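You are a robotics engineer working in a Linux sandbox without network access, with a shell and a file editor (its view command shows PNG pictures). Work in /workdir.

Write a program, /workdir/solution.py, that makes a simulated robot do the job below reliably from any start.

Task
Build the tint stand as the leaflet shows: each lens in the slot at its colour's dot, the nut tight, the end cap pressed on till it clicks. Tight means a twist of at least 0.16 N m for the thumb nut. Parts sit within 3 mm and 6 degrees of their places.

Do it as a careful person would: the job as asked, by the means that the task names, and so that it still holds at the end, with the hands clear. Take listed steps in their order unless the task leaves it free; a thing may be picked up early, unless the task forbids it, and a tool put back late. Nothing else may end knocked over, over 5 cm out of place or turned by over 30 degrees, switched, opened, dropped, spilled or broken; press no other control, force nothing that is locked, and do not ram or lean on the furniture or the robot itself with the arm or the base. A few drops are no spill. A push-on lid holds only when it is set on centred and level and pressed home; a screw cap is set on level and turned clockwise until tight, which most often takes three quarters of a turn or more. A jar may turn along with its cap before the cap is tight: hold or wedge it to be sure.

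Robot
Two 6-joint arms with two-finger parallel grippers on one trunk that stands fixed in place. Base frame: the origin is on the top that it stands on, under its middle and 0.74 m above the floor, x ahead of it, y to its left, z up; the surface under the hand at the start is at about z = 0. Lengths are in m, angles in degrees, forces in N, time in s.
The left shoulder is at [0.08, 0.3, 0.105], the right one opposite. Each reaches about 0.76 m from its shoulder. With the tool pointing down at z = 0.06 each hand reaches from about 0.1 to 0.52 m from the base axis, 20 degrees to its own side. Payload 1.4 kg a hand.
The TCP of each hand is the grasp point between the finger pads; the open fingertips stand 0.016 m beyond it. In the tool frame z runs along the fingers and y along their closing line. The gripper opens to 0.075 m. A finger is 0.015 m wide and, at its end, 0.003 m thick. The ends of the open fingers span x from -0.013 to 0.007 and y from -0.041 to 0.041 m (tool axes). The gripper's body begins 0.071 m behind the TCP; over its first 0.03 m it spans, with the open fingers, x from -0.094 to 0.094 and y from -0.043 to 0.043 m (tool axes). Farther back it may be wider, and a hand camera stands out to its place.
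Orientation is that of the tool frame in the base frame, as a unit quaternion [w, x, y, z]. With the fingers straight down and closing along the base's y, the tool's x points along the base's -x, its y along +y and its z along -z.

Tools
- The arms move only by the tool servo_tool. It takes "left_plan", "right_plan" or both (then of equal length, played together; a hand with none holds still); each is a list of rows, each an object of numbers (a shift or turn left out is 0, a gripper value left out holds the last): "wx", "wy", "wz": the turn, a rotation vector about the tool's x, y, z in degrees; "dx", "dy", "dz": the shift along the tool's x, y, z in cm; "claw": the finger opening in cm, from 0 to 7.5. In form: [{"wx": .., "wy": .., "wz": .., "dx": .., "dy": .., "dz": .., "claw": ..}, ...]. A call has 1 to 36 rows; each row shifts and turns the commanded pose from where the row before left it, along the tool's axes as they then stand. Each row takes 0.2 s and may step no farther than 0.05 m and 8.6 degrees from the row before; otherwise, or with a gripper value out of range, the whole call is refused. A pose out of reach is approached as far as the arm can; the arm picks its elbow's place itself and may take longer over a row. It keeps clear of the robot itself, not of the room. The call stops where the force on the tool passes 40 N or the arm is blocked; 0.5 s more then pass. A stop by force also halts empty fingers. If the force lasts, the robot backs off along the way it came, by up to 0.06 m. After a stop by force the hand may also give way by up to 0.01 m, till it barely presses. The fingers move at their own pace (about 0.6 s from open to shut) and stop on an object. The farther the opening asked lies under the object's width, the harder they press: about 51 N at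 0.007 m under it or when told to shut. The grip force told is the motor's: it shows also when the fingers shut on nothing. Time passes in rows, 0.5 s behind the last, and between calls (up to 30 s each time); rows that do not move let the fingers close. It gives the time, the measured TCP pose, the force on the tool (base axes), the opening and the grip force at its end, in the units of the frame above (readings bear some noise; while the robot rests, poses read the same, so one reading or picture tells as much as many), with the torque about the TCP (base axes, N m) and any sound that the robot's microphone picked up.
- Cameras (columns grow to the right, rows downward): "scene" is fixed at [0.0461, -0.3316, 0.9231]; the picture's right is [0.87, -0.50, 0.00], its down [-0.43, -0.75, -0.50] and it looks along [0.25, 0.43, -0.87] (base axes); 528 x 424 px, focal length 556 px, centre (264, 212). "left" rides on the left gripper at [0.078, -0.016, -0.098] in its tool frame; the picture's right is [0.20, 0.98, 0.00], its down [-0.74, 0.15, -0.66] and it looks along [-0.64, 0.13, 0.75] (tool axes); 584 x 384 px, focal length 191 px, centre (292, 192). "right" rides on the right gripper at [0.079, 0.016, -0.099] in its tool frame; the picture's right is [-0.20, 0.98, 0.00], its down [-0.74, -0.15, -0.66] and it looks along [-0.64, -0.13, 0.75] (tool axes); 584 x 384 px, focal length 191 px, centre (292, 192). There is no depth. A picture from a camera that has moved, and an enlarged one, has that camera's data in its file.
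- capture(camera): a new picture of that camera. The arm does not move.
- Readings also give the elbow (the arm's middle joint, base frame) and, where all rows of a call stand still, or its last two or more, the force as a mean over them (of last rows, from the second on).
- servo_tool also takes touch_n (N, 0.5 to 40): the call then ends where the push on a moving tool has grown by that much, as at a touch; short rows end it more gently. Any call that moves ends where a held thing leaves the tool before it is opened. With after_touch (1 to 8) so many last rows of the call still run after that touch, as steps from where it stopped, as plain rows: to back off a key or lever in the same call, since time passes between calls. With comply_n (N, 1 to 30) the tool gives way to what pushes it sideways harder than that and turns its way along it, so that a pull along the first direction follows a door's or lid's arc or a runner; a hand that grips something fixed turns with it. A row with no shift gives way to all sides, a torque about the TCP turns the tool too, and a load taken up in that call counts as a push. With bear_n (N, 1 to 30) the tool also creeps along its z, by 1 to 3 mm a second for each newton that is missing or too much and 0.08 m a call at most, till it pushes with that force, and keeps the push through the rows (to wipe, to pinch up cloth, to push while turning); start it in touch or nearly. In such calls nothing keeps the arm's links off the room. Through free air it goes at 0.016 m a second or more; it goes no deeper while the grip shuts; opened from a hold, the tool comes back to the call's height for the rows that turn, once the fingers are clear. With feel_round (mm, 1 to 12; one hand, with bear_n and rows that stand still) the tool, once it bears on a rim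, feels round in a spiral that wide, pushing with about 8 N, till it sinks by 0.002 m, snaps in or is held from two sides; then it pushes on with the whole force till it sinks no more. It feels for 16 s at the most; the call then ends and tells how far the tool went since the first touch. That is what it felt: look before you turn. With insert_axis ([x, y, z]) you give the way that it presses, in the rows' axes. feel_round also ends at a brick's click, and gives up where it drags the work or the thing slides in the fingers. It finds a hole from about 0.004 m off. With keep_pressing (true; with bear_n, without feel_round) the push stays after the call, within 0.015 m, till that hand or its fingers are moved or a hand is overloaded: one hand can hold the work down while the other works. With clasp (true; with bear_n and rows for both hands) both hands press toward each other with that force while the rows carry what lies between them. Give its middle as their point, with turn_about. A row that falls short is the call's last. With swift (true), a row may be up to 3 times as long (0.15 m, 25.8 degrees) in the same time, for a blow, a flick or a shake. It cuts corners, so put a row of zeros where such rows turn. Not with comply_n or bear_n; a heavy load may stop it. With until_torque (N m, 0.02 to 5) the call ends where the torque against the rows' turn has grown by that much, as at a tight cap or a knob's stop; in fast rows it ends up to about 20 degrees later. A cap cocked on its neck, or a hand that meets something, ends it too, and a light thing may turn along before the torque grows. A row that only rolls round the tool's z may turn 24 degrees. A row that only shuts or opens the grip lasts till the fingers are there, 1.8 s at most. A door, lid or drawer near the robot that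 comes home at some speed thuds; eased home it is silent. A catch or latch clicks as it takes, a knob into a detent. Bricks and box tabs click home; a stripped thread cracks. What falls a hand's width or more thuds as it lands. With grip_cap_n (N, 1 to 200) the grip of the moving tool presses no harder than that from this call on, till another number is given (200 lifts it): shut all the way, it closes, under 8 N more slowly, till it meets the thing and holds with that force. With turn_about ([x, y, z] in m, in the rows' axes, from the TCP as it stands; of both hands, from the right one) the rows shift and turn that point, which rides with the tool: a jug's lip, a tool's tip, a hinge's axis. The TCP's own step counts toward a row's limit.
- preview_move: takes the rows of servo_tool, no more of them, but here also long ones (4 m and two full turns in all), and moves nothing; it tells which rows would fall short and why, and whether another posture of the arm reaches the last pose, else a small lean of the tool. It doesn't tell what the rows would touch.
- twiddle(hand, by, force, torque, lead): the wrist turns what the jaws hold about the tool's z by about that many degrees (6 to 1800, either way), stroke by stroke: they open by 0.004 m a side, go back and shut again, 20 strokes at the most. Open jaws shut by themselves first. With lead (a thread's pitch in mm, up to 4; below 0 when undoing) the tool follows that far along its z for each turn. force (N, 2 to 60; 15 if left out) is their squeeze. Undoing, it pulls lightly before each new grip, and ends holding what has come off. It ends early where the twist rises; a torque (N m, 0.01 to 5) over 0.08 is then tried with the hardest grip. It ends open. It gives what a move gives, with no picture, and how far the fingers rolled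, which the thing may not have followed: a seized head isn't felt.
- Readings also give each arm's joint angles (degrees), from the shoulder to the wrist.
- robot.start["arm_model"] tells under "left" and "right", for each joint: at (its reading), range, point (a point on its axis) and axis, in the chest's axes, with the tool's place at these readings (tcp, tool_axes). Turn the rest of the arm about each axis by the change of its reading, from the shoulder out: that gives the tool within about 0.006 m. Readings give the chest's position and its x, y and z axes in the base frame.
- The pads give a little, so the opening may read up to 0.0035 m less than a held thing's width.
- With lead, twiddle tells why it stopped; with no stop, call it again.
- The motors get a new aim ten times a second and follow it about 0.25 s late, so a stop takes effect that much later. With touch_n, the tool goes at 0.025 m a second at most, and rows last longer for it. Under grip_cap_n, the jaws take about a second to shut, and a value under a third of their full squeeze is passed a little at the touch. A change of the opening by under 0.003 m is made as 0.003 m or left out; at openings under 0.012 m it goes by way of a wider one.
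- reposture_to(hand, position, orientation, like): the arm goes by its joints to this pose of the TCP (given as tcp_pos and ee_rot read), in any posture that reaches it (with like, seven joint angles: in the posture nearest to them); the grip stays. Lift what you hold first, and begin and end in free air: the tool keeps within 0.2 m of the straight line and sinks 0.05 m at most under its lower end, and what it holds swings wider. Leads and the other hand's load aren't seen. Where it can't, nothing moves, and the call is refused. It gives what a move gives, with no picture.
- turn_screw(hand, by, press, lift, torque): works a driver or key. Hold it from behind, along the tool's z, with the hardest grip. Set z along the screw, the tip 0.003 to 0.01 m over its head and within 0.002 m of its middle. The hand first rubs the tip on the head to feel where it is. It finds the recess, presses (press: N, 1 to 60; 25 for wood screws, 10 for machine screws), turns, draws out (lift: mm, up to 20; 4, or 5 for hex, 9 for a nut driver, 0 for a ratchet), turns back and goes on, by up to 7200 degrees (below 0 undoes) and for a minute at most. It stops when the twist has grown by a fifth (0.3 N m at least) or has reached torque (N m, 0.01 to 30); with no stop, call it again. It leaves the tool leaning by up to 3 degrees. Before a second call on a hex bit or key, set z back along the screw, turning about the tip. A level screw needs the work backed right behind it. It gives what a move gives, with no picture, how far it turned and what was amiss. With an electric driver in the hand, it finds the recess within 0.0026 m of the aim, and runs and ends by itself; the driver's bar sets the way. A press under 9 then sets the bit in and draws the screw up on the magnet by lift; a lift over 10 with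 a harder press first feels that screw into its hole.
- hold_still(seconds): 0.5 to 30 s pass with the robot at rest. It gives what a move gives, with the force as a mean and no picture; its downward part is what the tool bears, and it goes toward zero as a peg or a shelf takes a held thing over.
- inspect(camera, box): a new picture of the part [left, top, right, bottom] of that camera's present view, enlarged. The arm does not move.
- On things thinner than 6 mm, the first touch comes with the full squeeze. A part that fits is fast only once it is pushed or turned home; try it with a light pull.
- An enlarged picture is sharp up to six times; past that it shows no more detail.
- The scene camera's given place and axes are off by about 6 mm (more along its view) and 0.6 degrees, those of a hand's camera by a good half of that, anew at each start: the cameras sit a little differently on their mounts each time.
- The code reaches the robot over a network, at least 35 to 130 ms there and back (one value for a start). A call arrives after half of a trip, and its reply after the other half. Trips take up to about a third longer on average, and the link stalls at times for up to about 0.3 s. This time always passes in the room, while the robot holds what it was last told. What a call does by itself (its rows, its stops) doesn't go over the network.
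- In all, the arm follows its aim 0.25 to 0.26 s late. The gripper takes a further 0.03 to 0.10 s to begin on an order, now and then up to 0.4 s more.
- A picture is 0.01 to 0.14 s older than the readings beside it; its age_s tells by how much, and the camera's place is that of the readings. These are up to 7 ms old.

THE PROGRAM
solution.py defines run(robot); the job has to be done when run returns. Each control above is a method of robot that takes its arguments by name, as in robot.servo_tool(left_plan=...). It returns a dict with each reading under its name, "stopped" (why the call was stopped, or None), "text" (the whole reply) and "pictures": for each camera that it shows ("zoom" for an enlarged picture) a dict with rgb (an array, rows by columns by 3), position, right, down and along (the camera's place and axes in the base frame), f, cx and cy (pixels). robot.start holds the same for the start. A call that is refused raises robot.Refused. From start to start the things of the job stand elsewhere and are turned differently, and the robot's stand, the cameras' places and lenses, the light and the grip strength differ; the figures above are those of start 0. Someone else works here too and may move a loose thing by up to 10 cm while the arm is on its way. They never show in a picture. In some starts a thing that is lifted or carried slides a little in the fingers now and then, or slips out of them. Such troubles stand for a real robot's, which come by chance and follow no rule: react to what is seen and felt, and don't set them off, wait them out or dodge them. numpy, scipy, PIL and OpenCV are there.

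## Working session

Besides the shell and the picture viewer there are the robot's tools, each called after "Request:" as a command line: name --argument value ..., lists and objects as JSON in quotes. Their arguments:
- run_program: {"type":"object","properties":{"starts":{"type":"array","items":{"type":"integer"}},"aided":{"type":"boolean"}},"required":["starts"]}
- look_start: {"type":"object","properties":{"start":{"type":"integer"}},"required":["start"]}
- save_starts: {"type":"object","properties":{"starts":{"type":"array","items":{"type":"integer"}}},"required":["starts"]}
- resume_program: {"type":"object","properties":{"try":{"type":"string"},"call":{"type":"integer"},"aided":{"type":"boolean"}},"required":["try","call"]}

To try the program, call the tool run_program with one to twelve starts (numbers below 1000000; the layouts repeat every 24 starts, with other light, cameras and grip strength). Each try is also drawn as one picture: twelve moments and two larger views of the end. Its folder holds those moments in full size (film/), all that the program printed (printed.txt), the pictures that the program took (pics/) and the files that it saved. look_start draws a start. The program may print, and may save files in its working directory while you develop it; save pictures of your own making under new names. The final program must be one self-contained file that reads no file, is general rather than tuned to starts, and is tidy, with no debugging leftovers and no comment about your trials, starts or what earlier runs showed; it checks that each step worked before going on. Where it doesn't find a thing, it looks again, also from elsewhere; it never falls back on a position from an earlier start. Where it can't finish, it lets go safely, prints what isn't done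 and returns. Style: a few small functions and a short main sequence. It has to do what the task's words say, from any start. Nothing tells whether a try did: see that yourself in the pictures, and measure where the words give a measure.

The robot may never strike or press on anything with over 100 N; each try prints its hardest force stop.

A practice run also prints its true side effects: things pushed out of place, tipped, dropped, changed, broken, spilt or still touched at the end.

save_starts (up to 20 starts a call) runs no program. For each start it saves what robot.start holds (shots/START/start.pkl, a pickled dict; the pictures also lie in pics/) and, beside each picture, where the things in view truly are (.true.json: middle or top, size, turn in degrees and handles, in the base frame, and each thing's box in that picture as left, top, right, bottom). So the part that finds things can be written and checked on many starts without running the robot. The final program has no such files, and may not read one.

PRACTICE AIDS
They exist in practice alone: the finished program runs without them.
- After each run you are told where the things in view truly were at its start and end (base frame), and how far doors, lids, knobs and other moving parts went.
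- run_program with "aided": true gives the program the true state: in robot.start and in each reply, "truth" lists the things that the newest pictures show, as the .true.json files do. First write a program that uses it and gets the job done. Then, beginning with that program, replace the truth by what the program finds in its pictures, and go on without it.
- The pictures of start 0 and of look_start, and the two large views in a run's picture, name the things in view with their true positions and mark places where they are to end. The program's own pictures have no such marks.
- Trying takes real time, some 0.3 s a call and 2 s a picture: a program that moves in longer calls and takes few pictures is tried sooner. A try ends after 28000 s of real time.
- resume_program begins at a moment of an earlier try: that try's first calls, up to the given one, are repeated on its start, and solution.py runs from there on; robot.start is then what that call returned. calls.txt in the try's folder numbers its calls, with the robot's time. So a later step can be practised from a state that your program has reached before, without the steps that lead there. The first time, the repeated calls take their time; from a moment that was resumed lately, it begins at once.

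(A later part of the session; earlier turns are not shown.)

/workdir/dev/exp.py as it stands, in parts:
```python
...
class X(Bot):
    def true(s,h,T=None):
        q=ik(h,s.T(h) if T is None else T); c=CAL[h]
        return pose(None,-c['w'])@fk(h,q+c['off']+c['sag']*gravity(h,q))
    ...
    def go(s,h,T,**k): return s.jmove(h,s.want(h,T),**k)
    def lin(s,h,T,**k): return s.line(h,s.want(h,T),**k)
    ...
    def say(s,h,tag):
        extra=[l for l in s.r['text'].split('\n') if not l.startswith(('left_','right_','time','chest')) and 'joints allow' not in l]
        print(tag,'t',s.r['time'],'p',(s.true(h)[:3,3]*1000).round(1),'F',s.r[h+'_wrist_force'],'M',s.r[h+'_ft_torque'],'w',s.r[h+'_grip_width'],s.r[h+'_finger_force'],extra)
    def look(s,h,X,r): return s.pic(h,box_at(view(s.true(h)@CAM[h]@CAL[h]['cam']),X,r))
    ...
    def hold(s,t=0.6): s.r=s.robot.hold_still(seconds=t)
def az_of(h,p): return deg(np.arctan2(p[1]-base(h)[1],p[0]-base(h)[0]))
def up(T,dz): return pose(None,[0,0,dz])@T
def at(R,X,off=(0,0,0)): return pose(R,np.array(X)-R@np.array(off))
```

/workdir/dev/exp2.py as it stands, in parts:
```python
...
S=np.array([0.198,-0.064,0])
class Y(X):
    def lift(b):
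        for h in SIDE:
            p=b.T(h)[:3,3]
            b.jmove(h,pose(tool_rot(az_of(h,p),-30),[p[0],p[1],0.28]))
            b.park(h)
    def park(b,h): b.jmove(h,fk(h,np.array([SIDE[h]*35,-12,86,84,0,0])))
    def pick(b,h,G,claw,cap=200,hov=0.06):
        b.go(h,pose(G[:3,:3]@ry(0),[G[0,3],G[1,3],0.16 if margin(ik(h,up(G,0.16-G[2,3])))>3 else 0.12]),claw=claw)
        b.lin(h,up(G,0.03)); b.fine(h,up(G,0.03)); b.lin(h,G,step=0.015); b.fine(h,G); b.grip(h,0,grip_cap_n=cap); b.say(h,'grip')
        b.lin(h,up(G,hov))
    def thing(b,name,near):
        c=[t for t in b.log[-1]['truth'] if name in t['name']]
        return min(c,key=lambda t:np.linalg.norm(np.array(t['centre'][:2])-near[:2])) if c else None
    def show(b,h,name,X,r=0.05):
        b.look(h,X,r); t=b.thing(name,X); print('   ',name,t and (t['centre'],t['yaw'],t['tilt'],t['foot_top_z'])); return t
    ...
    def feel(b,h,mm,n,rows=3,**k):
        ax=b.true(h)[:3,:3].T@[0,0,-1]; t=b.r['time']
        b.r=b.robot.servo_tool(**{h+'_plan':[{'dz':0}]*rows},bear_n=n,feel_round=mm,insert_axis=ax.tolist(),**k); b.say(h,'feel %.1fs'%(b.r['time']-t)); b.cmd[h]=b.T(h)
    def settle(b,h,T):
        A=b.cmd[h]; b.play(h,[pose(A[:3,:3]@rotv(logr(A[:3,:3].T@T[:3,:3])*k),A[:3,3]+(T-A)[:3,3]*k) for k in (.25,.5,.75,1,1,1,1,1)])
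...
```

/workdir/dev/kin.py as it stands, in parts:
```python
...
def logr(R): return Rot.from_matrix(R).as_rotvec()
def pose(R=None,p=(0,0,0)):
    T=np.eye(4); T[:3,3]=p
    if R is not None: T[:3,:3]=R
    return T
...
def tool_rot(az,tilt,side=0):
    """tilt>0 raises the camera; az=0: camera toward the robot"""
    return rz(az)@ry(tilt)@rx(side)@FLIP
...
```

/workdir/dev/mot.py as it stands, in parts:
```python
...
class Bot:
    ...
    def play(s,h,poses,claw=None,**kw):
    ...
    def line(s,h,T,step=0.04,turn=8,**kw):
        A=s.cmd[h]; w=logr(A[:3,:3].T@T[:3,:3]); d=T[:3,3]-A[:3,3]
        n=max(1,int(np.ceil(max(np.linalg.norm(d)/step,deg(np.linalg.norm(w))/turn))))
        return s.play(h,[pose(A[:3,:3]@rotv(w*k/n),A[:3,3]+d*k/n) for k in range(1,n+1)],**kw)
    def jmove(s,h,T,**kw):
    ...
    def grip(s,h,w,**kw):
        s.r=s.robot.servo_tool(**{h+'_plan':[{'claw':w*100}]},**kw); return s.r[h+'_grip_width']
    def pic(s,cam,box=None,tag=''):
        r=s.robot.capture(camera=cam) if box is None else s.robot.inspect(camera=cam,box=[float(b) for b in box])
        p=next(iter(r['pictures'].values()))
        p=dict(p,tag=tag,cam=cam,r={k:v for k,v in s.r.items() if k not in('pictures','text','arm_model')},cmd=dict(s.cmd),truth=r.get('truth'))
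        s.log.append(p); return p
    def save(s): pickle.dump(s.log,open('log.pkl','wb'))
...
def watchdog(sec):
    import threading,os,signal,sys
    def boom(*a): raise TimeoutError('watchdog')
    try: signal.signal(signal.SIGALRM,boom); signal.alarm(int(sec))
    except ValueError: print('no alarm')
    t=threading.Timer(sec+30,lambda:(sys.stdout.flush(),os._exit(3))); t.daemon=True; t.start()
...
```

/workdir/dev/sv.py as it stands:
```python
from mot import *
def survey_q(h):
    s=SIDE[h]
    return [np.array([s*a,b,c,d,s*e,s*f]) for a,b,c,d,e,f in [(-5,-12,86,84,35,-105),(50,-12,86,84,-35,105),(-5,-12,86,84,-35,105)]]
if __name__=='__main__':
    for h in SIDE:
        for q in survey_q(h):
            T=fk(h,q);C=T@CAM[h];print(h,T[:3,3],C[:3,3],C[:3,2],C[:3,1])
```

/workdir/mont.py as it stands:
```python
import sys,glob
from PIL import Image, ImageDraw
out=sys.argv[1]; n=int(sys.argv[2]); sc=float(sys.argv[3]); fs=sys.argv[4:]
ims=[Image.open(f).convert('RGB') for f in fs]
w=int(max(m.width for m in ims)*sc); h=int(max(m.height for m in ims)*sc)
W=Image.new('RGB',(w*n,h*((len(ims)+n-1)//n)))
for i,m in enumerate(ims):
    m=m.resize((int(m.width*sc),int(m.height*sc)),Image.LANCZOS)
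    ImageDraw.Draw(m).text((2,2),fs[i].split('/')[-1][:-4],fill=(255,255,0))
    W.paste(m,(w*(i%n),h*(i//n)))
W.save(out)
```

View /workdir/pics/m2.png

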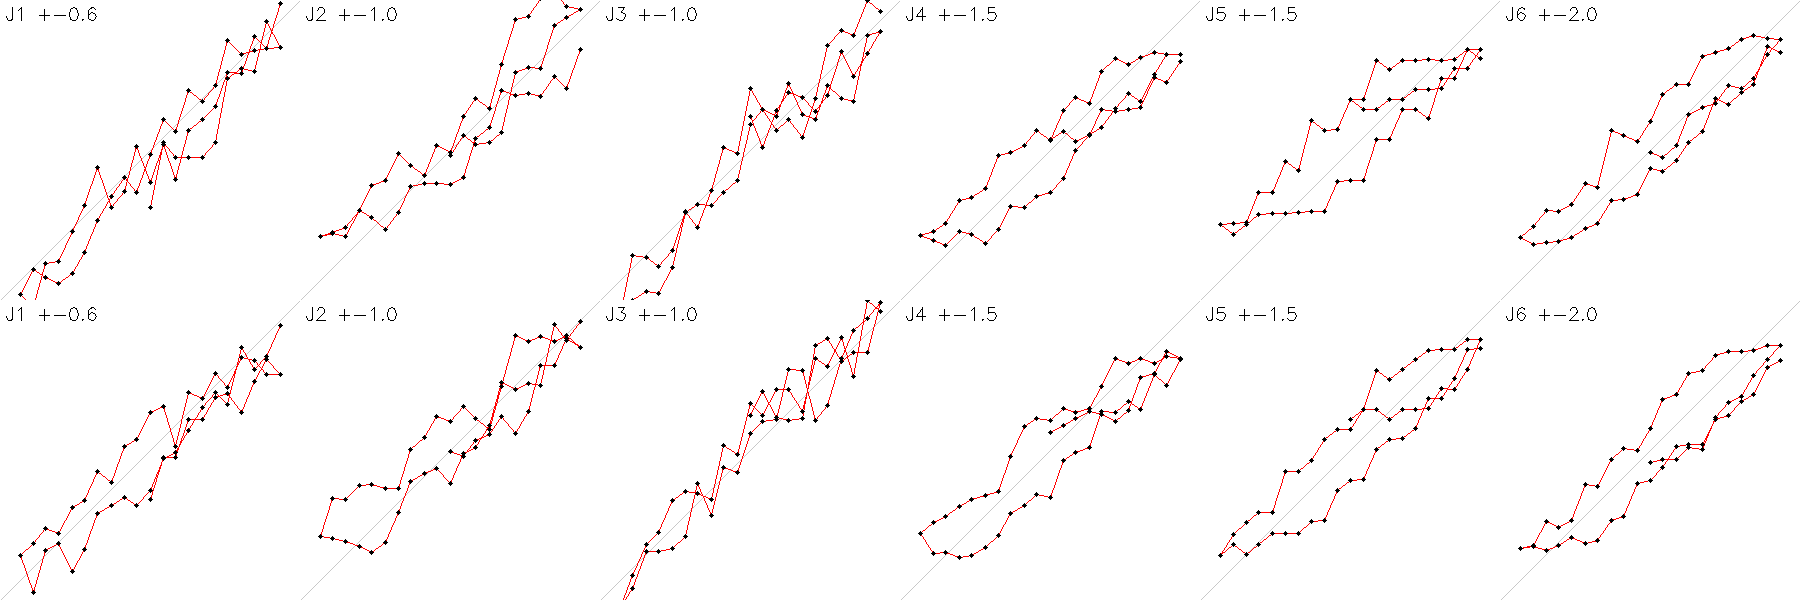

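```bash
cd /workdir; cat >> dev/exp2.py <<'E'
def about_tab(H,v):
    x,y,z,p,r=v; t=np.array([0,0,0.043])
    return H@pose(None,t+np.array([x,y,z])/1000)@pose(ry(-p)@rx(r))@pose(None,-t)
def ramp(H,keys):
    out=[]
    for (a,_),(c,n) in zip(keys,keys[1:]): out+=[about_tab(H,np.array(a)+(np.array(c)-a)*k/n) for k in range(1,n+1)]
    return out
E
cat > solution.py <<'E'
import sys; sys.path.insert(0,'/workdir/dev')
from exp2 import *
def run(robot):
    watchdog(550)
    b=Y(robot); h='right'; W=S+[-.056,-.016,0.045]
    try:
        b.hold(0.5); H0=b.T(h)
        for dx,dy,dw in [(0,0,0),(1.2,0,0),(0,1.2,0),(-1.2,-1.2,0),(0,0,2),(0,0,-4),(1,-1,3),(-1,1,-2)]:
            b.settle(h,up(H0,0.004)); b.settle(h,H0); t=b.show(h,'lens',W,0.025); ti=b.thing('large',S)
            a=ti['yaw']+180; Q=np.array(ti['centre'])+rz(a)@[0.0582,0,0]; d=Q-t['centre']; d[2]=0.031+0.036-t['centre'][2]
            H=pose(None,d)@b.cmd[h]@pose(rz(-(a-90-t['yaw']))); H0=up(H,0.005); H=H@pose(rz(dw),[dx/1000,dy/1000,0])
            print('trial',dx,dy,dw,'tier',ti['yaw'])
            K=[((0,0,-5,0,0),0),((-2.5,-1.2,-8,8,3),4),((-2.5,-1.2,3,8,3),6),((4,4,5,8,3),8),((2,2,7,0,0),6),((0,0,11,0,0),4)]
            for i in range(1,6):
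                P=ramp(H,K[i-1:i+1]); b.play(h,P)
                T=inv(H@pose(None,[0,0,.043]))@b.T(h)@pose(None,[0,0,.043]); print('   ',i,(T[:3,3]*1000).round(1),deg(logr(T[:3,:3])).round(1),b.r[h+'_wrist_force'])
            t=b.show(h,'lens',W,0.025)
            b.play(h,ramp(H,[((0,0,11,0,0),0),((0,0,-8,0,0),8)]))
    finally: b.save()
E
```

```text
(no output)
```

Request:
resume_program --try "022_start11" --call 90 --aided true

```text
start 11: the program ran to its end; ended at 240 s after 81 calls; force stops 0; side effects: ts purple is still touched; picture: runs/026_start11/film.png
truly, at the start (base frame, m): spindle base middle [0.198, -0.064, 0.1], turned 13.0 degrees; foot collar middle [0.562, -0.278, 0.007], turned 144.0 degrees; sample lens middle [0.447, -0.359, 0.031], turned -90.0 degrees; sample lens middle [0.422, 0.254, 0.031], turned -103.0 degrees; sample lens middle [0.399, -0.301, 0.031], turned -90.0 degrees; sample lens middle [0.482, 0.299, 0.031], turned -103.0 degrees; sample lens middle [0.447, -0.243, 0.031], turned -90.0 degrees; sample lens middle [0.449, 0.367, 0.031], turned -103.0 degrees; sample lens middle [0.399, -0.359, 0.031], turned -90.0 degrees; sample lens middle [0.496, 0.356, 0.031], turned -103.0 degrees; large tier middle [0.216, 0.155, 0.015], turned -27.0 degrees; sample lens middle [0.399, -0.243, 0.031], turned -90.0 degrees; sample lens middle [0.436, 0.31, 0.031], turned -103.0 degrees; sample lens middle [0.469, 0.243, 0.031], turned -103.0 degrees; sample lens middle [0.447, -0.301, 0.031], turned -90.0 degrees; small tier middle [0.23, -0.33, 0.015], turned -124.0 degrees
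truly, at the end (base frame, m): spindle base middle [0.198, -0.064, 0.1], turned 13.0 degrees; sample lens middle [0.451, -0.358, 0.031], turned -89.0 degrees; sample lens middle [0.422, 0.254, 0.031], turned -103.0 degrees; sample lens middle [0.402, -0.301, 0.031], turned -89.0 degrees; sample lens middle [0.482, 0.299, 0.031], turned -103.0 degrees; sample lens middle [0.447, -0.242, 0.031], turned -89.0 degrees; sample lens middle [0.449, 0.367, 0.031], turned -103.0 degrees; sample lens middle [0.142, -0.079, 0.072], turned 111.0 degrees; sample lens middle [0.496, 0.356, 0.031], turned -103.0 degrees; large tier middle [0.198, -0.064, 0.043], turned 18.0 degrees; sample lens middle [0.399, -0.243, 0.031], turned -89.0 degrees; sample lens middle [0.436, 0.31, 0.031], turned -103.0 degrees; sample lens middle [0.469, 0.243, 0.031], turned -103.0 degrees; sample lens middle [0.45, -0.3, 0.031], turned -89.0 degrees; small tier middle [0.23, -0.33, 0.015], turned -124.0 degrees; tier spacer middle [0.379, -0.09, 0.014], turned 113.0 degrees
43, -0.081, 0.073], 106.0, 2, [0.047, 0.099])
trial 0 1.2 0 tier 17.0
    1 [ 0.8 -1.3 -6.7] [ 3.7 -7.1  1. ] [-0.3, 3.3, 1.6]
    2 [ 0.7 -0.9  0.5] [ 3.7 -7.4  0.8] [-0.6, 2.0, 14.7]
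    3 [ 1.5 -0.1  1. ] [ 4.7 -8.7  0.6] [-1.0, 1.1, 20.7]
    4 [ 2.7 -0.4  2.6] [ 1.2 -0.1  0.2] [-0.6, 1.2, 21.8]
    5 [4.4 0.6 5.2] [1.  0.7 0.3] [-0.3, 1.5, 25.3]
    lens ([0.142, -0.082, 0.066], 107.0, 2, [0.04, 0.091])
    lens ([0.142, -0.08, 0.071], 107.0, 2, [0.046, 0.097])
trial -1.2 -1.2 0 tier 17.0
    1 [ 0.4  0.2 -6.2] [ 3.3 -7.   1. ] [0.2, 3.4, 1.0]
    2 [0.7 0.8 1.3] [ 3.5 -7.2  1. ] [0.2, 1.4, 14.1]
    3 [1.7 1.5 1.6] [ 4.5 -8.5  0.8] [-0.6, 1.5, 17.6]
    4 [2.7 1.6 3.1] [ 1.  -0.4  0.2] [-1.0, 0.6, 19.9]
    5 [4.9 1.8 5.9] [0.7 0.6 0. ] [-2.9, 1.1, 24.2]
    lens ([0.144, -0.082, 0.066], 107.0, 2, [0.04, 0.091])
    lens ([0.144, -0.082, 0.072], 107.0, 2, [0.046, 0.098])
trial 0 0 2 tier 17.0
    1 [ 0.2 -0.4 -6.3] [ 3.5 -7.2  0.5] [0.3, 1.1, 0.9]
    2 [1.1 0.3 1.3] [ 3.4 -7.3  0.6] [0.2, 2.0, 12.4]
    3 [1.4 1.  1.8] [ 4.4 -8.4  0.3] [-0.6, 2.1, 18.6]
    4 [2.4 1.2 3.3] [ 1.1 -0.4 -0.1] [0.3, -0.1, 19.3]
    5 [4.5 1.2 5.3] [0.7 0.5 0.1] [-1.7, 0.4, 24.9]
    lens ([0.143, -0.082, 0.066], 105.0, 2, [0.04, 0.091])
    lens ([0.142, -0.082, 0.071], 106.0, 2, [0.045, 0.096])
trial 0 0 -4 tier 17.0
    1 [ 0.   0.8 -5.8] [ 3.4 -6.7  1.2] [0.6, 3.6, 1.4]
    2 [0.1 0.8 1.8] [ 3.4 -7.4  1. ] [-0.2, 1.7, 8.9]
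    3 [1.1 0.8 2.1] [ 4.4 -8.5  0.8] [-0.9, 2.7, 15.2]
    4 [1.9 1.2 3.9] [ 0.9 -0.3  0.1] [-1.0, -0.1, 16.5]
    5 [3.1 1.5 5.1] [ 0.9  0.3 -0. ] [-1.4, -0.2, 23.5]
    lens ([0.144, -0.081, 0.066], 112.0, 2, [0.04, 0.091])
    lens ([0.143, -0.08, 0.074], 109.0, 2, [0.048, 0.099])
trial 1 -1 3 tier 18.0
    1 [ 0.3 -0.1 -6. ] [ 3.6 -7.   0.3] [0.6, 3.4, 1.7]
    2 [0.8 0.8 0.5] [ 3.8 -7.3  0.3] [-0.3, 1.6, 16.5]
    3 [0.7 1.4 0.6] [ 4.7 -8.6  0.2] [-0.3, 0.9, 20.1]
    4 [1.8 1.1 2.7] [ 1.1 -0.6  0.1] [-1.8, 0.6, 22.7]
    5 [3.4 1.9 5.5] [0.7 0.3 0.1] [-1.7, 0.7, 25.0]
    lens ([0.146, -0.083, 0.066], 104.0, 2, [0.04, 0.091])
    lens ([0.145, -0.082, 0.071], 106.0, 2, [0.045, 0.096])
trial -1 1 -2 tier 18.0
    1 [ 0.3  0.8 -6.9] [ 3.4 -7.   0.8] [0.0, 3.2, 2.0]
    2 [-0.2  1.5  2.5] [ 3.3 -7.4  0.8] [-0.3, 1.3, 7.7]
    3 [-0.4  2.3  3.5] [ 4.4 -8.8  0.7] [0.6, 2.0, 13.4]
    4 [1.7 3.4 8.7] [ 0.3 -0.4  0.1] [0.1, -4.4, -1.0]
    5 [ 1.8  2.8 11.3] [0.2 0.3 0.2] [-1.2, -3.2, 1.9]
    lens ([0.141, -0.083, 0.057], 111.0, 1, [0.031, 0.082])
```

```bash
cd /workdir; cat runs/026_start11/printed.txt | cut -c1-250 | head -34
```

```text
    lens ([0.144, -0.086, 0.067], 106.0, 1, [0.042, 0.093])
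trial 0 0 0 tier 16.0
    1 [ 1.5 -0.8 -6.3] [ 3.4 -6.8  0.8] [0.6, 4.1, 2.2]
    2 [ 0.6 -1.   2.1] [ 3.7 -7.3  0.7] [-0.8, 2.1, 13.2]
    3 [ 1.2 -0.5  2.1] [ 4.5 -8.4  0.5] [-0.3, 2.6, 15.4]
    4 [ 1.7 -0.4  3.8] [ 1.2 -0.3 -0. ] [-0.6, 0.1, 13.1]
    5 [ 2.9 -0.5  5.3] [0.9 0.3 0.2] [-0.7, 1.1, 23.8]
    lens ([0.144, -0.08, 0.066], 106.0, 2, [0.04, 0.091])
    lens ([0.144, -0.079, 0.073], 106.0, 2, [0.048, 0.099])
trial 1.2 0 0 tier 16.0
    1 [ 1.3 -0.9 -6.8] [ 3.6 -6.8  0.9] [0.1, 4.5, 1.5]
    2 [ 0.9 -0.7  1. ] [ 3.6 -7.3  0.9] [-0.9, 2.3, 12.1]
    3 [1.1 0.1 1.3] [ 4.7 -8.5  0.5] [-0.3, 1.4, 16.9]
    4 [ 2.3 -0.2  3.2] [ 1.3 -0.1  0.2] [-0.3, 0.2, 19.8]
    5 [4.2 0.7 5.2] [1.  0.6 0.2] [-1.7, 0.2, 24.1]
    lens ([0.143, -0.083, 0.066], 106.0, 2, [0.04, 0.091])
    lens ([0.143, -0.081, 0.073], 106.0, 2, [0.047, 0.099])
trial 0 1.2 0 tier 17.0
    1 [ 0.8 -1.3 -6.7] [ 3.7 -7.1  1. ] [-0.3, 3.3, 1.6]
    2 [ 0.7 -0.9  0.5] [ 3.7 -7.4  0.8] [-0.6, 2.0, 14.7]
    3 [ 1.5 -0.1  1. ] [ 4.7 -8.7  0.6] [-1.0, 1.1, 20.7]
    4 [ 2.7 -0.4  2.6] [ 1.2 -0.1  0.2] [-0.6, 1.2, 21.8]
    5 [4.4 0.6 5.2] [1.  0.7 0.3] [-0.3, 1.5, 25.3]
    lens ([0.142, -0.082, 0.066], 107.0, 2, [0.04, 0.091])
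    lens ([0.142, -0.08, 0.071], 107.0, 2, [0.046, 0.097])
trial -1.2 -1.2 0 tier 17.0
    1 [ 0.4  0.2 -6.2] [ 3.3 -7.   1. ] [0.2, 3.4, 1.0]
    2 [0.7 0.8 1.3] [ 3.5 -7.2  1. ] [0.2, 1.4, 14.1]
    3 [1.7 1.5 1.6] [ 4.5 -8.5  0.8] [-0.6, 1.5, 17.6]
    4 [2.7 1.6 3.1] [ 1.  -0.4  0.2] [-1.0, 0.6, 19.9]
    5 [4.9 1.8 5.9] [0.7 0.6 0. ] [-2.9, 1.1, 24.2]
    lens ([0.144, -0.082, 0.066], 107.0, 2, [0.04, 0.091])
    lens ([0.144, -0.082, 0.072], 107.0, 2, [0.046, 0.098])
trial 0 0 2 tier 17.0
```

```bash
cd /workdir; cat > solution.py <<'E'
import sys; sys.path.insert(0,'/workdir/dev')
from exp2 import *
def run(robot):
    watchdog(550)
    b=Y(robot); h='right'; D={}
    H=pose(tool_rot(50,0),[0.36,-0.3,0.1]); b.jmove(h,H)
    def rec(name,seq):
        out=[]
        for P in seq:
            b.play(h,P); out.append(np.r_[(b.T(h)-P[-1])[:3,3]*1000,deg(logr(b.T(h)[:3,:3]@P[-1][:3,:3].T))])
        D[name]=np.array(out); pickle.dump(D,open('d.pkl','wb'))
    peck=lambda T,s=2:[up(T,z/1000) for z in [4,8,8,8,6,4,2,0]+[0]*s]
    rec('still',[[H]*3]*8)
    rec('same',[peck(H)]*12)
    rec('x',[peck(pose(None,[k*0.0002,0,0])@H) for k in range(16)])
    rec('y',[peck(pose(None,[0.003,k*0.0002,0])@H) for k in range(16)])
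    rec('down',[[pose(None,[0.003,0.003,-k*0.0005])@H]*3 for k in range(16)])
E
cat > /tmp/s.py <<'E'
import sys,pickle,glob; sys.path.insert(0,'dev')
from vis import *
np.set_printoptions(precision=1,suppress=True,linewidth=200)
for f in sorted(glob.glob('runs/027_*/d.pkl')):
    D=pickle.load(open(f,'rb'))
    for k,v in D.items(): print(k); print(v.T[:5])
E
```

```text
(no output)
```

Request:
run_program --starts '[11]' --aided true

```text
start 11: the program ran to its end; ended at 144 s after 69 calls; force stops 0; side effects: none; picture: runs/027_start11/film.png
truly, at the start (base frame, m): spindle base middle [0.198, -0.064, 0.1], turned 13.0 degrees; foot collar middle [0.562, -0.278, 0.007], turned 144.0 degrees; sample lens middle [0.447, -0.359, 0.031], turned -90.0 degrees; sample lens middle [0.422, 0.254, 0.031], turned -103.0 degrees; sample lens middle [0.399, -0.301, 0.031], turned -90.0 degrees; sample lens middle [0.482, 0.299, 0.031], turned -103.0 degrees; sample lens middle [0.447, -0.243, 0.031], turned -90.0 degrees; sample lens middle [0.449, 0.367, 0.031], turned -103.0 degrees; sample lens middle [0.399, -0.359, 0.031], turned -90.0 degrees; sample lens middle [0.496, 0.356, 0.031], turned -103.0 degrees; large tier middle [0.216, 0.155, 0.015], turned -27.0 degrees; sample lens middle [0.399, -0.243, 0.031], turned -90.0 degrees; sample lens middle [0.436, 0.31, 0.031], turned -103.0 degrees; sample lens middle [0.469, 0.243, 0.031], turned -103.0 degrees; sample lens middle [0.447, -0.301, 0.031], turned -90.0 degrees; small tier middle [0.23, -0.33, 0.015], turned -124.0 degrees
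truly, at the end (base frame, m): spindle base middle [0.198, -0.064, 0.1], turned 13.0 degrees; foot collar middle [0.562, -0.278, 0.007], turned 144.0 degrees; sample lens middle [0.447, -0.359, 0.031], turned -90.0 degrees; sample lens middle [0.422, 0.254, 0.031], turned -103.0 degrees; sample lens middle [0.399, -0.301, 0.031], turned -90.0 degrees; sample lens middle [0.482, 0.299, 0.031], turned -103.0 degrees; sample lens middle [0.447, -0.243, 0.031], turned -90.0 degrees; sample lens middle [0.449, 0.367, 0.031], turned -103.0 degrees; sample lens middle [0.399, -0.359, 0.031], turned -90.0 degrees; sample lens middle [0.496, 0.356, 0.031], turned -103.0 degrees; large tier middle [0.216, 0.155, 0.015], turned -27.0 degrees; sample lens middle [0.399, -0.243, 0.031], turned -90.0 degrees; sample lens middle [0.436, 0.31, 0.031], turned -103.0 degrees; sample lens middle [0.469, 0.243, 0.031], turned -103.0 degrees; sample lens middle [0.447, -0.301, 0.031], turned -90.0 degrees; small tier middle [0.23, -0.33, 0.015], turned -124.0 degrees
```

```bash
cd /workdir; python /tmp/s.py
```

```text
still
[[-2.1 -2.  -2.  -1.9 -1.8 -1.8 -1.7 -1.8]
 [ 0.8  0.8  0.8  0.8  0.8  0.8  0.8  0.7]
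 [-0.4 -0.4 -0.3 -0.2 -0.2 -0.2 -0.1 -0.1]
 [ 0.4  0.3  0.3  0.3  0.3  0.4  0.4  0.4]
 [ 0.4  0.4  0.4  0.4  0.4  0.3  0.3  0.3]]
same
[[-1.2 -1.2 -0.7 -1.3 -0.8  0.  -1.2 -0.8 -1.1 -1.  -0.8 -0.9]
 [ 0.6  1.1  0.9  0.6  1.1  0.1  0.1  0.9  0.4  0.6  1.3  0.9]
 [ 0.9  1.1  1.2  1.1  0.1  1.5  0.2  1.2  1.5  1.5  0.9  0.6]
 [ 0.3  0.4  0.4  0.4  0.4  0.3  0.3  0.4  0.3  0.3  0.4  0.3]
 [ 0.2  0.3  0.3  0.3  0.3  0.1  0.4  0.3  0.4  0.4  0.3  0.2]]
x
[[-0.8 -1.4 -1.  -0.9 -0.8 -1.2 -0.5 -1.4 -0.5 -1.1 -1.1 -0.9 -0.8 -1.  -1.2 -1. ]
 [ 1.3  1.1  0.2  0.8  0.4  0.6  0.6  0.3  0.8  0.3  0.3  0.5  0.3  0.4  0.6 -0.2]
 [ 1.8  1.1  1.3  1.2  1.3  0.7  0.6  0.8  0.7  1.1  0.3  0.9  0.7  0.8  0.7  0.9]
 [ 0.3  0.3  0.4  0.4  0.4  0.4  0.3  0.3  0.3  0.4  0.4  0.4  0.4  0.4  0.3  0.4]
 [ 0.4  0.2  0.3  0.3  0.3  0.3  0.1  0.2  0.1  0.3  0.3  0.3  0.3  0.3  0.1  0.3]]
y
[[-0.9 -1.  -0.8 -0.6 -0.1 -0.3 -0.4 -0.1  0.3 -0.3 -0.4 -0.2  0.2  0.1 -0.5  0.7]
 [-0.1 -0.3  0.3  0.3  0.1  0.3 -0.5  0.2  0.5 -0.2  0.   0.5 -0.2 -0.1 -0.2 -0.1]
 [ 0.7  1.7  1.9  0.8  1.2  1.5  0.9  1.1  0.9 -0.2  0.8  0.8  0.8  0.9  0.   1.5]
 [ 0.4  0.2  0.4  0.3  0.3  0.4  0.4  0.3  0.3  0.3  0.3  0.3  0.3  0.3  0.3  0.3]
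 [ 0.3  0.4  0.3  0.1  0.1  0.3  0.3  0.1  0.2  0.2  0.2  0.2  0.1  0.2  0.2  0.1]]
down
[[ 0.7  0.6  0.6  0.1  0.1  0.1  0.  -0.6 -0.6 -0.4 -0.4  0.5  0.2  0.2  0.3  0.3]
 [-0.1 -0.1 -0.1 -0.3 -0.1  0.   0.  -0.5 -0.5 -0.5 -0.5 -0.3 -0.7  0.2  0.3  0.3]
 [ 1.4  1.8  2.3  0.8  1.2  0.7  1.1  0.3  0.8  1.1  1.5  1.8  1.3  1.2  0.7  1.1]
 [ 0.3  0.3  0.3  0.2  0.2  0.2  0.2  0.2  0.2  0.2  0.2  0.3  0.2  0.3  0.3  0.3]
 [ 0.1  0.1  0.1  0.4  0.4  0.4  0.4  0.4  0.4  0.4  0.4  0.1  0.4  0.1  0.1  0.1]]
```

```bash
cd /workdir; cat >> dev/exp2.py <<'E'
def carry(b,h,name,P,da,claw,cap,hgt,zc):
    off=(-0.003,0,0.006); P=np.array(P); a=az_of(h,S)
    G=at(tool_rot(az_of(h,P)+da[0],-28),P,off); b.pick(h,G,claw,cap,0.09)
    b.go(h,at(tool_rot(az_of(h,P),-28),[min(P[0],0.35),P[1],0.25],off))
    G=at(tool_rot(a+da[1],-28),S+[0,0,0.199+0.006+P[2]],off)
    b.go(h,up(G,0.02)); b.lin(h,G)
    for i in range(2):
        b.settle(h,b.cmd[h]); t=b.show(h,name,S+[0,0,0.2+zc],0.04)
        b.settle(h,pose(None,np.r_[S[:2]-t['centre'][:2],0.203+zc-t['centre'][2]])@b.cmd[h])
    b.show(h,name,S+[0,0,0.2],0.04)
def drop(b,h,name,claw):
    b.feel(h,3,4); b.grip(h,claw); b.say(h,'open'); b.lin(h,pose(b.true(h)[:3,:3],S+[0,0,0.26]),step=0.02); b.show(h,name,S+[0,0,0.12],0.08)
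E
cat > solution.py <<'E'
import sys; sys.path.insert(0,'/workdir/dev')
from exp2 import *
def run(robot):
    watchdog(550)
    b=Y(robot); h='right'
    try:
        b.go(h,pose(tool_rot(-15,-20),[0.42,-0.42,0.14])); b.pic(h); 
        b.look(h,[0.44,-0.44,0],0.05); sp=b.thing('spacer',np.array([0.44,-0.44])); print(sp)
        b.park(h)
        carry(b,h,'spacer',[0.379,-0.09,0.02],(0,0),0.04,40,.028,.014); drop(b,h,'spacer',0.035); b.park(h)
        carry(b,h,'small',[0.23,-0.33,0.024],(-37,30),0.045,200,.03,.015); drop(b,h,'small',0.045); b.park(h)
        carry(b,h,'spacer',sp['centre'][:2]+[0.02],(0,0),0.04,40,.028,.014); drop(b,h,'spacer',0.035); b.park(h)
        carry(b,'left','drum',[0.431,0.095,0.016],(0,0),0.06,40,.026,.013); drop(b,'left','drum',0.055); b.park('left')
        carry(b,h,'nut',[0.342,-0.368,0.011],(0,0),0.05,200,.016,.008)
    finally: b.save()
E
```

```text
(no output)
```

Request:
resume_program --try "020_start11" --call 62 --aided true

```text
start 11: the program crashed; ended at 260 s after 98 calls; force stops 0; side effects: ts drum is still touched; picture: runs/028_start11/film.png
truly, at the start (base frame, m): spindle base middle [0.198, -0.064, 0.1], turned 13.0 degrees; foot collar middle [0.562, -0.278, 0.007], turned 144.0 degrees; sample lens middle [0.447, -0.359, 0.031], turned -90.0 degrees; sample lens middle [0.422, 0.254, 0.031], turned -103.0 degrees; sample lens middle [0.399, -0.301, 0.031], turned -90.0 degrees; sample lens middle [0.482, 0.299, 0.031], turned -103.0 degrees; sample lens middle [0.447, -0.243, 0.031], turned -90.0 degrees; sample lens middle [0.449, 0.367, 0.031], turned -103.0 degrees; sample lens middle [0.399, -0.359, 0.031], turned -90.0 degrees; sample lens middle [0.496, 0.356, 0.031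], turned -103.0 degrees; large tier middle [0.216, 0.155, 0.015], turned -27.0 degrees; sample lens middle [0.399, -0.243, 0.031], turned -90.0 degrees; sample lens middle [0.436, 0.31, 0.031], turned -103.0 degrees; sample lens middle [0.469, 0.243, 0.031], turned -103.0 degrees; sample lens middle [0.447, -0.301, 0.031], turned -90.0 degrees; small tier middle [0.23, -0.33, 0.015], turned -124.0 degrees
truly, at the end (base frame, m): spindle base middle [0.198, -0.064, 0.1], turned 13.0 degrees; sample lens middle [0.447, -0.359, 0.031], turned -90.0 degrees; sample lens middle [0.422, 0.254, 0.031], turned -103.0 degrees; sample lens middle [0.399, -0.301, 0.031], turned -90.0 degrees; sample lens middle [0.482, 0.299, 0.031], turned -103.0 degrees; sample lens middle [0.447, -0.243, 0.031], turned -90.0 degrees; sample lens middle [0.449, 0.367, 0.031], turned -103.0 degrees; sample lens middle [0.399, -0.359, 0.031], turned -90.0 degrees; sample lens middle [0.496, 0.356, 0.031], turned -103.0 degrees; large tier middle [0.198, -0.064, 0.043], turned 16.0 degrees; sample lens middle [0.399, -0.243, 0.031], turned -90.0 degrees; sample lens middle [0.436, 0.31, 0.031], turned -103.0 degrees; sample lens middle [0.469, 0.243, 0.031], turned -103.0 degrees; sample lens middle [0.447, -0.301, 0.031], turned -90.0 degrees; small tier middle [0.198, -0.064, 0.101], turned 17.0 degrees; tier spacer middle [0.198, -0.064, 0.072], turned 138.0 degrees
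28.9 p [196.9 -62.9 148.8] F [0.0, 1.7, 0.6] M [-0.06, 0.0, 0.01] w 0.0346 0.0 []
    spacer ([0.198, -0.064, 0.072], 138.0, 0, [0.058, 0.086])
grip t 143.5 p [ 234.3 -330.    28.4] F [-7.1, -0.4, 16.8] M [-0.17, -0.24, 0.01] w 0.0272 54.4 []
    small ([0.198, -0.066, 0.214], 10.0, 4, [0.195, 0.232])
    small ([0.201, -0.061, 0.218], 10.0, 4, [0.199, 0.236])
    small ([0.2, -0.064, 0.219], 10.0, 4, [0.2, 0.237])
feel 21.0s t 180.4 p [191.3 -75.1 199.2] F [4.8, 6.9, 6.1] M [-0.03, 0.08, 0.02] w 0.0272 54.0 ['the right tool went since the first touch: [-0.0017, -0.0016, -0.0006]']
open t 181.4 p [176.3 -94.  190. ] F [1.3, -0.1, 2.5] M [0.06, -0.06, 0.03] w 0.0452 0.1 []
    small ([0.198, -0.064, 0.101], 17.0, 0, [0.086, 0.116])
grip t 199.6 p [ 355.3 -102.2   16.6] F [-14.6, -8.4, 20.1] M [-0.09, 0.27, 0.1] w 0.0 14.7 []
    spacer ([0.198, -0.064, 0.072], 138.0, 0, [0.058, 0.086])
  STOP None ['right hand out of reach, approached as far as the arm can: row 2 (row 2: joint 4 at its end (1 is at the shoulder); short by 0.022 m and 0.0 degrees)']
    spacer ([0.198, -0.064, 0.072], 138.0, 0, [0.058, 0.086])
  STOP None ['right hand out of reach, approached as far as the arm can: row 1 (row 1: joint 4 at its end (1 is at the shoulder); short by 0.035 m and 0.0 degrees)']
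    spacer ([0.198, -0.064, 0.072], 138.0, 0, [0.058, 0.086])
feel 24.7s t 235.3 p [184.8 -83.9 186.1] F [-0.7, -1.4, 1.3] M [0.02, -0.07, -0.01] w 0.0 15.5 ['the right tool went since the first touch: [0.0002, -0.0002, -0.0006]']
open t 236.3 p [185.6 -82.9 186.2] F [-2.4, -2.3, -3.7] M [-0.11, -0.02, -0.06] w 0.035 0.1 []
    spacer ([0.198, -0.064, 0.072], 138.0, 0, [0.058, 0.086])
grip t 252.6 p [427.5  96.3  19.7] F [-3.3, 2.1, 0.0] M [0.02, -0.01, 0.04] w 0.036 36.1 []
    drum None
Traceback (most recent call last):
  File "solution.py", line 13, in run
    carry(b,'left','drum',[0.431,0.095,0.016],(0,0),0.06,40,.026,.013); drop(b,'left','drum',0.055); b.park('left')
    ~~~~~^^^^^^^^^^^^^^^^^^^^^^^^^^^^^^^^^^^^^^^^^^^^^^^^^^^^^^^^^^^^^
  File "/workdir/dev/exp2.py", line 49, in carry
    b.settle(h,pose(None,np.r_[S[:2]-t['centre'][:2],0.203+zc-t['centre'][2]])@b.cmd[h])
                                     ~^^^^^^^^^^
TypeError: 'NoneType' object is not subscriptable
```

```bash
cd /workdir; cat runs/028_start11/printed.txt | cut -c1-220 | head -20; tail -1 runs/028_start11/calls.txt
```

```text
{'name': 'tier spacer', 'centre': [0.379, -0.09, 0.014], 'size': [0.022, 0.022, 0.028], 'yaw': 113.0, 'tilt': 0, 'foot_top_z': [0.0, 0.028]}
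grip t 101.8 p [377.1 -92.   24.6] F [-0.3, 1.3, 2.8] M [-0.04, 0.11, -0.02] w 0.0206 32.5 []
    spacer ([0.198, -0.07, 0.215], 137.0, 2, [0.201, 0.23])
    spacer ([0.197, -0.065, 0.217], 138.0, 1, [0.202, 0.231])
    spacer ([0.197, -0.064, 0.217], 138.0, 1, [0.202, 0.231])
feel 12.6s t 128.1 p [195.2 -63.6 148.4] F [0.9, 0.6, 1.4] M [-0.08, 0.03, 0.02] w 0.0206 32.5 []
open t 128.9 p [196.9 -62.9 148.8] F [0.0, 1.7, 0.6] M [-0.06, 0.0, 0.01] w 0.0346 0.0 []
    spacer ([0.198, -0.064, 0.072], 138.0, 0, [0.058, 0.086])
grip t 143.5 p [ 234.3 -330.    28.4] F [-7.1, -0.4, 16.8] M [-0.17, -0.24, 0.01] w 0.0272 54.4 []
    small ([0.198, -0.066, 0.214], 10.0, 4, [0.195, 0.232])
    small ([0.201, -0.061, 0.218], 10.0, 4, [0.199, 0.236])
    small ([0.2, -0.064, 0.219], 10.0, 4, [0.2, 0.237])
feel 21.0s t 180.4 p [191.3 -75.1 199.2] F [4.8, 6.9, 6.1] M [-0.03, 0.08, 0.02] w 0.0272 54.0 ['the right tool went since the first touch: [-0.0017, -0.0016, -0.0006]']
open t 181.4 p [176.3 -94.  190. ] F [1.3, -0.1, 2.5] M [0.06, -0.06, 0.03] w 0.0452 0.1 []
    small ([0.198, -0.064, 0.101], 17.0, 0, [0.086, 0.116])
grip t 199.6 p [ 355.3 -102.2   16.6] F [-14.6, -8.4, 20.1] M [-0.09, 0.27, 0.1] w 0.0 14.7 []
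    spacer ([0.198, -0.064, 0.072], 138.0, 0, [0.058, 0.086])
  STOP None ['right hand out of reach, approached as far as the arm can: row 2 (row 2: joint 4 at its end (1 is at the shoulder); short by 0.022 m and 0.0 degrees)']
    spacer ([0.198, -0.064, 0.072], 138.0, 0, [0.058, 0.086])
  STOP None ['right hand out of reach, approached as far as the arm can: row 1 (row 1: joint 4 at its end (1 is at the shoulder); short by 0.035 m and 0.0 degrees)']
160 259.9 s inspect
```

```bash
cd /workdir; awk '$2>180 && $2<192' runs/028_start11/calls.txt | tr '\n' ';'; python - <<'E'
import pickle,numpy as np
p=pickle.load(open('shots/11/start.pkl','rb'))['pictures']['scene']
for u in [(451,126),(302,167),(406.5,174),(433,167)]:
    d=np.array(p['right'])*(u[0]-p['cx'])/p['f']+np.array(p['down'])*(u[1]-p['cy'])/p['f']+p['along']; print(p['position']+d*(0.012-p['position'][2])/d[2])
E
```

```text
114 180.4 s servo_tool;115 181.4 s servo_tool;116 182.8 s servo_tool;117 182.9 s inspect;118 186.7 s servo_tool;119 189.5 s servo_tool;120 190.7 s servo_tool;121 191.7 s servo_tool;[ 0.42583673 -0.43228017  0.012     ]
[ 0.3811547  -0.09211878  0.012     ]
[ 0.3311758  -0.30997968  0.012     ]
[ 0.33807565 -0.36981426  0.012     ]
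```

```bash
cd /workdir; python - <<'E'
s=open('dev/exp2.py').read()
s=s.replace("        b.settle(h,pose(None,np.r_[S[:2]-t","        if t and t['centre'][2]>0.19: b.settle(h,pose(None,np.r_[S[:2]-t")
s=s.replace("t=b.show(h,name,S+[0,0,0.2+zc],0.04)","t=b.show(h,name,S+[0,0,0.2+zc],0.015)")
s=s.replace("b.feel(h,3,4); b.grip(h,claw)","b.line(h,up(b.cmd[h],-0.04),step=0.005); b.say(h,'down'); b.grip(h,claw)")
s=s.replace("    b.show(h,name,S+[0,0,0.2],0.04)","    b.show(h,name,S+[0,0,0.2],0.02)")
open('dev/exp2.py','w').write(s)
E
cat > solution.py <<'E'
import sys; sys.path.insert(0,'/workdir/dev')
from exp2 import *
def run(robot):
    watchdog(550)
    b=Y(robot); h='right'
    try:
        carry(b,h,'spacer',[0.429,-0.43,0.02],(0,0),0.05,40,.028,.014); drop(b,h,'spacer',0.035); b.park(h)
        carry(b,'left','drum',[0.431,0.095,0.016],(0,0),0.06,40,.026,.013); drop(b,'left','drum',0.055); b.park('left')
        carry(b,h,'nut',[0.342,-0.368,0.0125],(0,0),0.05,200,.016,.008)
    finally: b.save()
E
```

```text
(no output)
```

Request:
resume_program --try "028_start11" --call 118 --aided true

```text
start 11: the program crashed; ended at 212 s after 20 calls; force stops 1, the hardest at 40 N; side effects: ts spacer1 is still touched; picture: runs/029_start11/film.png
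truly, at the start (base frame, m): spindle base middle [0.198, -0.064, 0.1], turned 13.0 degrees; foot collar middle [0.562, -0.278, 0.007], turned 144.0 degrees; sample lens middle [0.447, -0.359, 0.031], turned -90.0 degrees; sample lens middle [0.422, 0.254, 0.031], turned -103.0 degrees; sample lens middle [0.399, -0.301, 0.031], turned -90.0 degrees; sample lens middle [0.482, 0.299, 0.031], turned -103.0 degrees; sample lens middle [0.447, -0.243, 0.031], turned -90.0 degrees; sample lens middle [0.449, 0.367, 0.031], turned -103.0 degrees; sample lens middle [0.399, -0.359, 0.031], turned -90.0 degrees; sample lens middle [0.496, 0.356, 0.031], turned -103.0 degrees; large tier middle [0.216, 0.155, 0.015], turned -27.0 degrees; sample lens middle [0.399, -0.243, 0.031], turned -90.0 degrees; sample lens middle [0.436, 0.31, 0.031], turned -103.0 degrees; sample lens middle [0.469, 0.243, 0.031], turned -103.0 degrees; sample lens middle [0.447, -0.301, 0.031], turned -90.0 degrees; small tier middle [0.23, -0.33, 0.015], turned -124.0 degrees
truly, at the end (base frame, m): spindle base middle [0.198, -0.064, 0.1], turned 13.0 degrees; sample lens middle [0.447, -0.359, 0.031], turned -90.0 degrees; sample lens middle [0.422, 0.254, 0.031], turned -103.0 degrees; sample lens middle [0.399, -0.301, 0.031], turned -90.0 degrees; sample lens middle [0.482, 0.299, 0.031], turned -103.0 degrees; sample lens middle [0.447, -0.243, 0.031], turned -90.0 degrees; sample lens middle [0.449, 0.367, 0.031], turned -103.0 degrees; sample lens middle [0.399, -0.359, 0.031], turned -90.0 degrees; sample lens middle [0.496, 0.356, 0.031], turned -103.0 degrees; large tier middle [0.198, -0.064, 0.043], turned 16.0 degrees; sample lens middle [0.399, -0.243, 0.031], turned -90.0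 degrees; sample lens middle [0.436, 0.31, 0.031], turned -103.0 degrees; sample lens middle [0.469, 0.243, 0.031], turned -103.0 degrees; sample lens middle [0.447, -0.301, 0.031], turned -90.0 degrees; small tier middle [0.198, -0.064, 0.101], turned 17.0 degrees; tier spacer middle [0.198, -0.064, 0.072], turned 138.0 degrees
grip t 197.9 p [ 423.6 -429.    22. ] F [-0.2, -0.1, -0.3] M [-0.01, 0.03, 0.01] w 0.0206 32.1 []
    spacer ([0.198, -0.064, 0.072], 138.0, 0, [0.058, 0.086])
    spacer ([0.198, -0.064, 0.072], 138.0, 0, [0.058, 0.086])
    spacer ([0.198, -0.064, 0.072], 138.0, 0, [0.058, 0.086])
  STOP stopped in row 9 (right hand): the force on the tool passed its limit at 40 N (the readings are from after the stop); the commanded pose is now the measured one []
Traceback (most recent call last):
  File "solution.py", line 7, in run
    carry(b,h,'spacer',[0.429,-0.43,0.02],(0,0),0.05,40,.028,.014); drop(b,h,'spacer',0.035); b.park(h)
                                                                    ~~~~^^^^^^^^^^^^^^^^^^^^
  File "/workdir/dev/exp2.py", line 52, in drop
    b.line(h,up(b.cmd[h],-0.04),step=0.005); b.say(h,'down'); b.grip(h,claw); b.say(h,'open'); b.lin(h,pose(b.true(h)[:3,:3],S+[0,0,0.26]),step=0.02); b.show(h,name,S+[0,0,0.12],0.08)
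    ~~~~~~^^^^^^^^^^^^^^^^^^^^^^^^^^^^^^^^^
  File "/workdir/dev/mot.py", line 32, in line
    return s.play(h,[pose(A[:3,:3]@rotv(w*k/n),A[:3,3]+d*k/n) for k in range(1,n+1)],**kw)
           ~~~~~~^^^^^^^^^^^^^^^^^^^^^^^^^^^^^^^^^^^^^^^^^^^^^^^^^^^^^^^^^^^^^^^^^^^^^^^^^
  File "/workdir/dev/mot.py", line 25, in play
    if 'limit' in str(s.r['stopped']) or 'blocked' in str(s.r['stopped']): raise RuntimeError('hit')
                                                                           ^^^^^^^^^^^^^^^^^^^^^^^^^
RuntimeError: hit
```

```bash
cd /workdir; tail -1 runs/029_start11/calls.txt; python mont.py pics/m2.png 6 0.5 $(ls runs/029_start11/pics/*zoom.png | tail -11)
```

```text
138 211.8 s servo_tool
```

View /workdir/pics/m2.png

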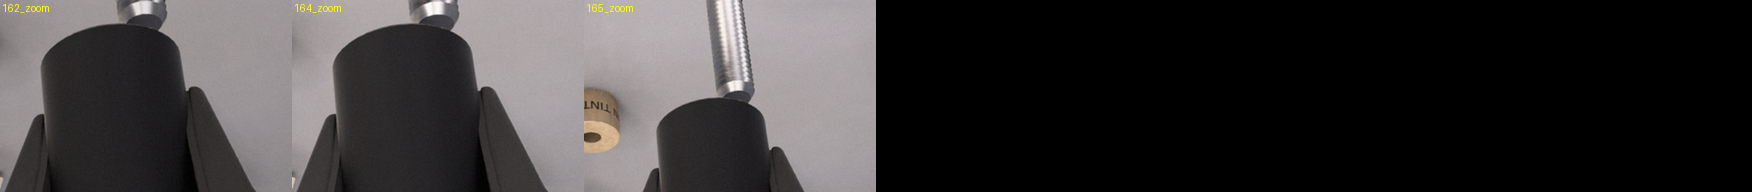

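```bash
cd /workdir
cat > solution.py <<'E'
import sys; sys.path.insert(0,'/workdir/dev')
from exp2 import *
from sv import survey_q
def run(robot):
    watchdog(550)
    b=Y(robot)
    def go(h,T,**k): b.go(h,T,**k); b.hold(0.5)
    def look(h,X,r,tag): b.look(h,np.array(X),r); b.log[-1]['tag']=tag
    try:
        b.lift()
        for h,C,a in [('left',[0.459,0.305,0.02],-103),('right',[0.423,-0.301,0.02],-90)]:
            C=np.array(C)
            go(h,pose(tool_rot(0,-10),C+[0.03,0,0.1]),claw=0.07); look(h,C,0.09,'rack'); look(h,apply1(b.true(h),[0,0,-0.01]),0.045,'fingers')
            go(h,pose(tool_rot(a,-5),C+[-0.024,0,0.09]),claw=0.02); look(h,C,0.09,'rack'); look(h,apply1(b.true(h),[0,0,-0.01]),0.035,'fingers')
            go(h,pose(tool_rot(a+180,-5),C+[0.0,0.03,0.09]),claw=0.04); look(h,C,0.09,'rack'); look(h,apply1(b.true(h),[0,0,-0.01]),0.04,'fingers')
            go(h,pose(tool_rot(0,-30),[0.36,C[1],0.28]),claw=0)
            go(h,pose(tool_rot(-SIDE[h]*45,-35),[0.32,C[1]*0.4,0.3])); b.pic(h,tag='leaflet')
            for q in survey_q(h): b.jmove(h,fk(h,q)); b.hold(0.5); b.pic(h,tag='survey')
            b.park(h)
        go('right',pose(tool_rot(0,0),[0.3,-0.19,0.13]),claw=0.02)
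        go('left',pose(tool_rot(-90,-45),[0.32,0.04,0.2]),claw=0.075); look('left',[0.33,-0.19,0.19],0.1,'side')
        go('right',pose(tool_rot(-80,0),[0.3,-0.19,0.13])); look('left',[0.3,-0.19,0.19],0.1,'front')
    finally: b.save()
def apply1(T,X): return T[:3,:3]@X+T[:3,3]
E
```

```text
(no output)
```

Request:
run_program --starts '[11]' --aided true

```text
start 11: the program ran to its end; ended at 98 s after 66 calls; force stops 0; side effects: none; picture: runs/030_start11/film.png
truly, at the start (base frame, m): spindle base middle [0.198, -0.064, 0.1], turned 13.0 degrees; foot collar middle [0.562, -0.278, 0.007], turned 144.0 degrees; sample lens middle [0.447, -0.359, 0.031], turned -90.0 degrees; sample lens middle [0.422, 0.254, 0.031], turned -103.0 degrees; sample lens middle [0.399, -0.301, 0.031], turned -90.0 degrees; sample lens middle [0.482, 0.299, 0.031], turned -103.0 degrees; sample lens middle [0.447, -0.243, 0.031], turned -90.0 degrees; sample lens middle [0.449, 0.367, 0.031], turned -103.0 degrees; sample lens middle [0.399, -0.359, 0.031], turned -90.0 degrees; sample lens middle [0.496, 0.356, 0.031], turned -103.0 degrees; large tier middle [0.216, 0.155, 0.015], turned -27.0 degrees; sample lens middle [0.399, -0.243, 0.031], turned -90.0 degrees; sample lens middle [0.436, 0.31, 0.031], turned -103.0 degrees; sample lens middle [0.469, 0.243, 0.031], turned -103.0 degrees; sample lens middle [0.447, -0.301, 0.031], turned -90.0 degrees; small tier middle [0.23, -0.33, 0.015], turned -124.0 degrees
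truly, at the end (base frame, m): spindle base middle [0.198, -0.064, 0.1], turned 13.0 degrees; foot collar middle [0.562, -0.278, 0.007], turned 144.0 degrees; sample lens middle [0.447, -0.359, 0.031], turned -90.0 degrees; sample lens middle [0.422, 0.254, 0.031], turned -103.0 degrees; sample lens middle [0.399, -0.301, 0.031], turned -90.0 degrees; sample lens middle [0.482, 0.299, 0.031], turned -103.0 degrees; sample lens middle [0.447, -0.243, 0.031], turned -90.0 degrees; sample lens middle [0.449, 0.367, 0.031], turned -103.0 degrees; sample lens middle [0.399, -0.359, 0.031], turned -90.0 degrees; sample lens middle [0.496, 0.356, 0.031], turned -103.0 degrees; large tier middle [0.216, 0.155, 0.015], turned -27.0 degrees; sample lens middle [0.399, -0.243, 0.031], turned -90.0 degrees; sample lens middle [0.436, 0.31, 0.031], turned -103.0 degrees; sample lens middle [0.469, 0.243, 0.031], turned -103.0 degrees; sample lens middle [0.447, -0.301, 0.031], turned -90.0 degrees; small tier middle [0.23, -0.33, 0.015], turned -124.0 degrees
```

```bash
cd /workdir; python mont.py pics/m2.png 5 0.64 $(ls runs/030_start11/pics/*.png | grep -v 000_)
```

```text
(no output)
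```

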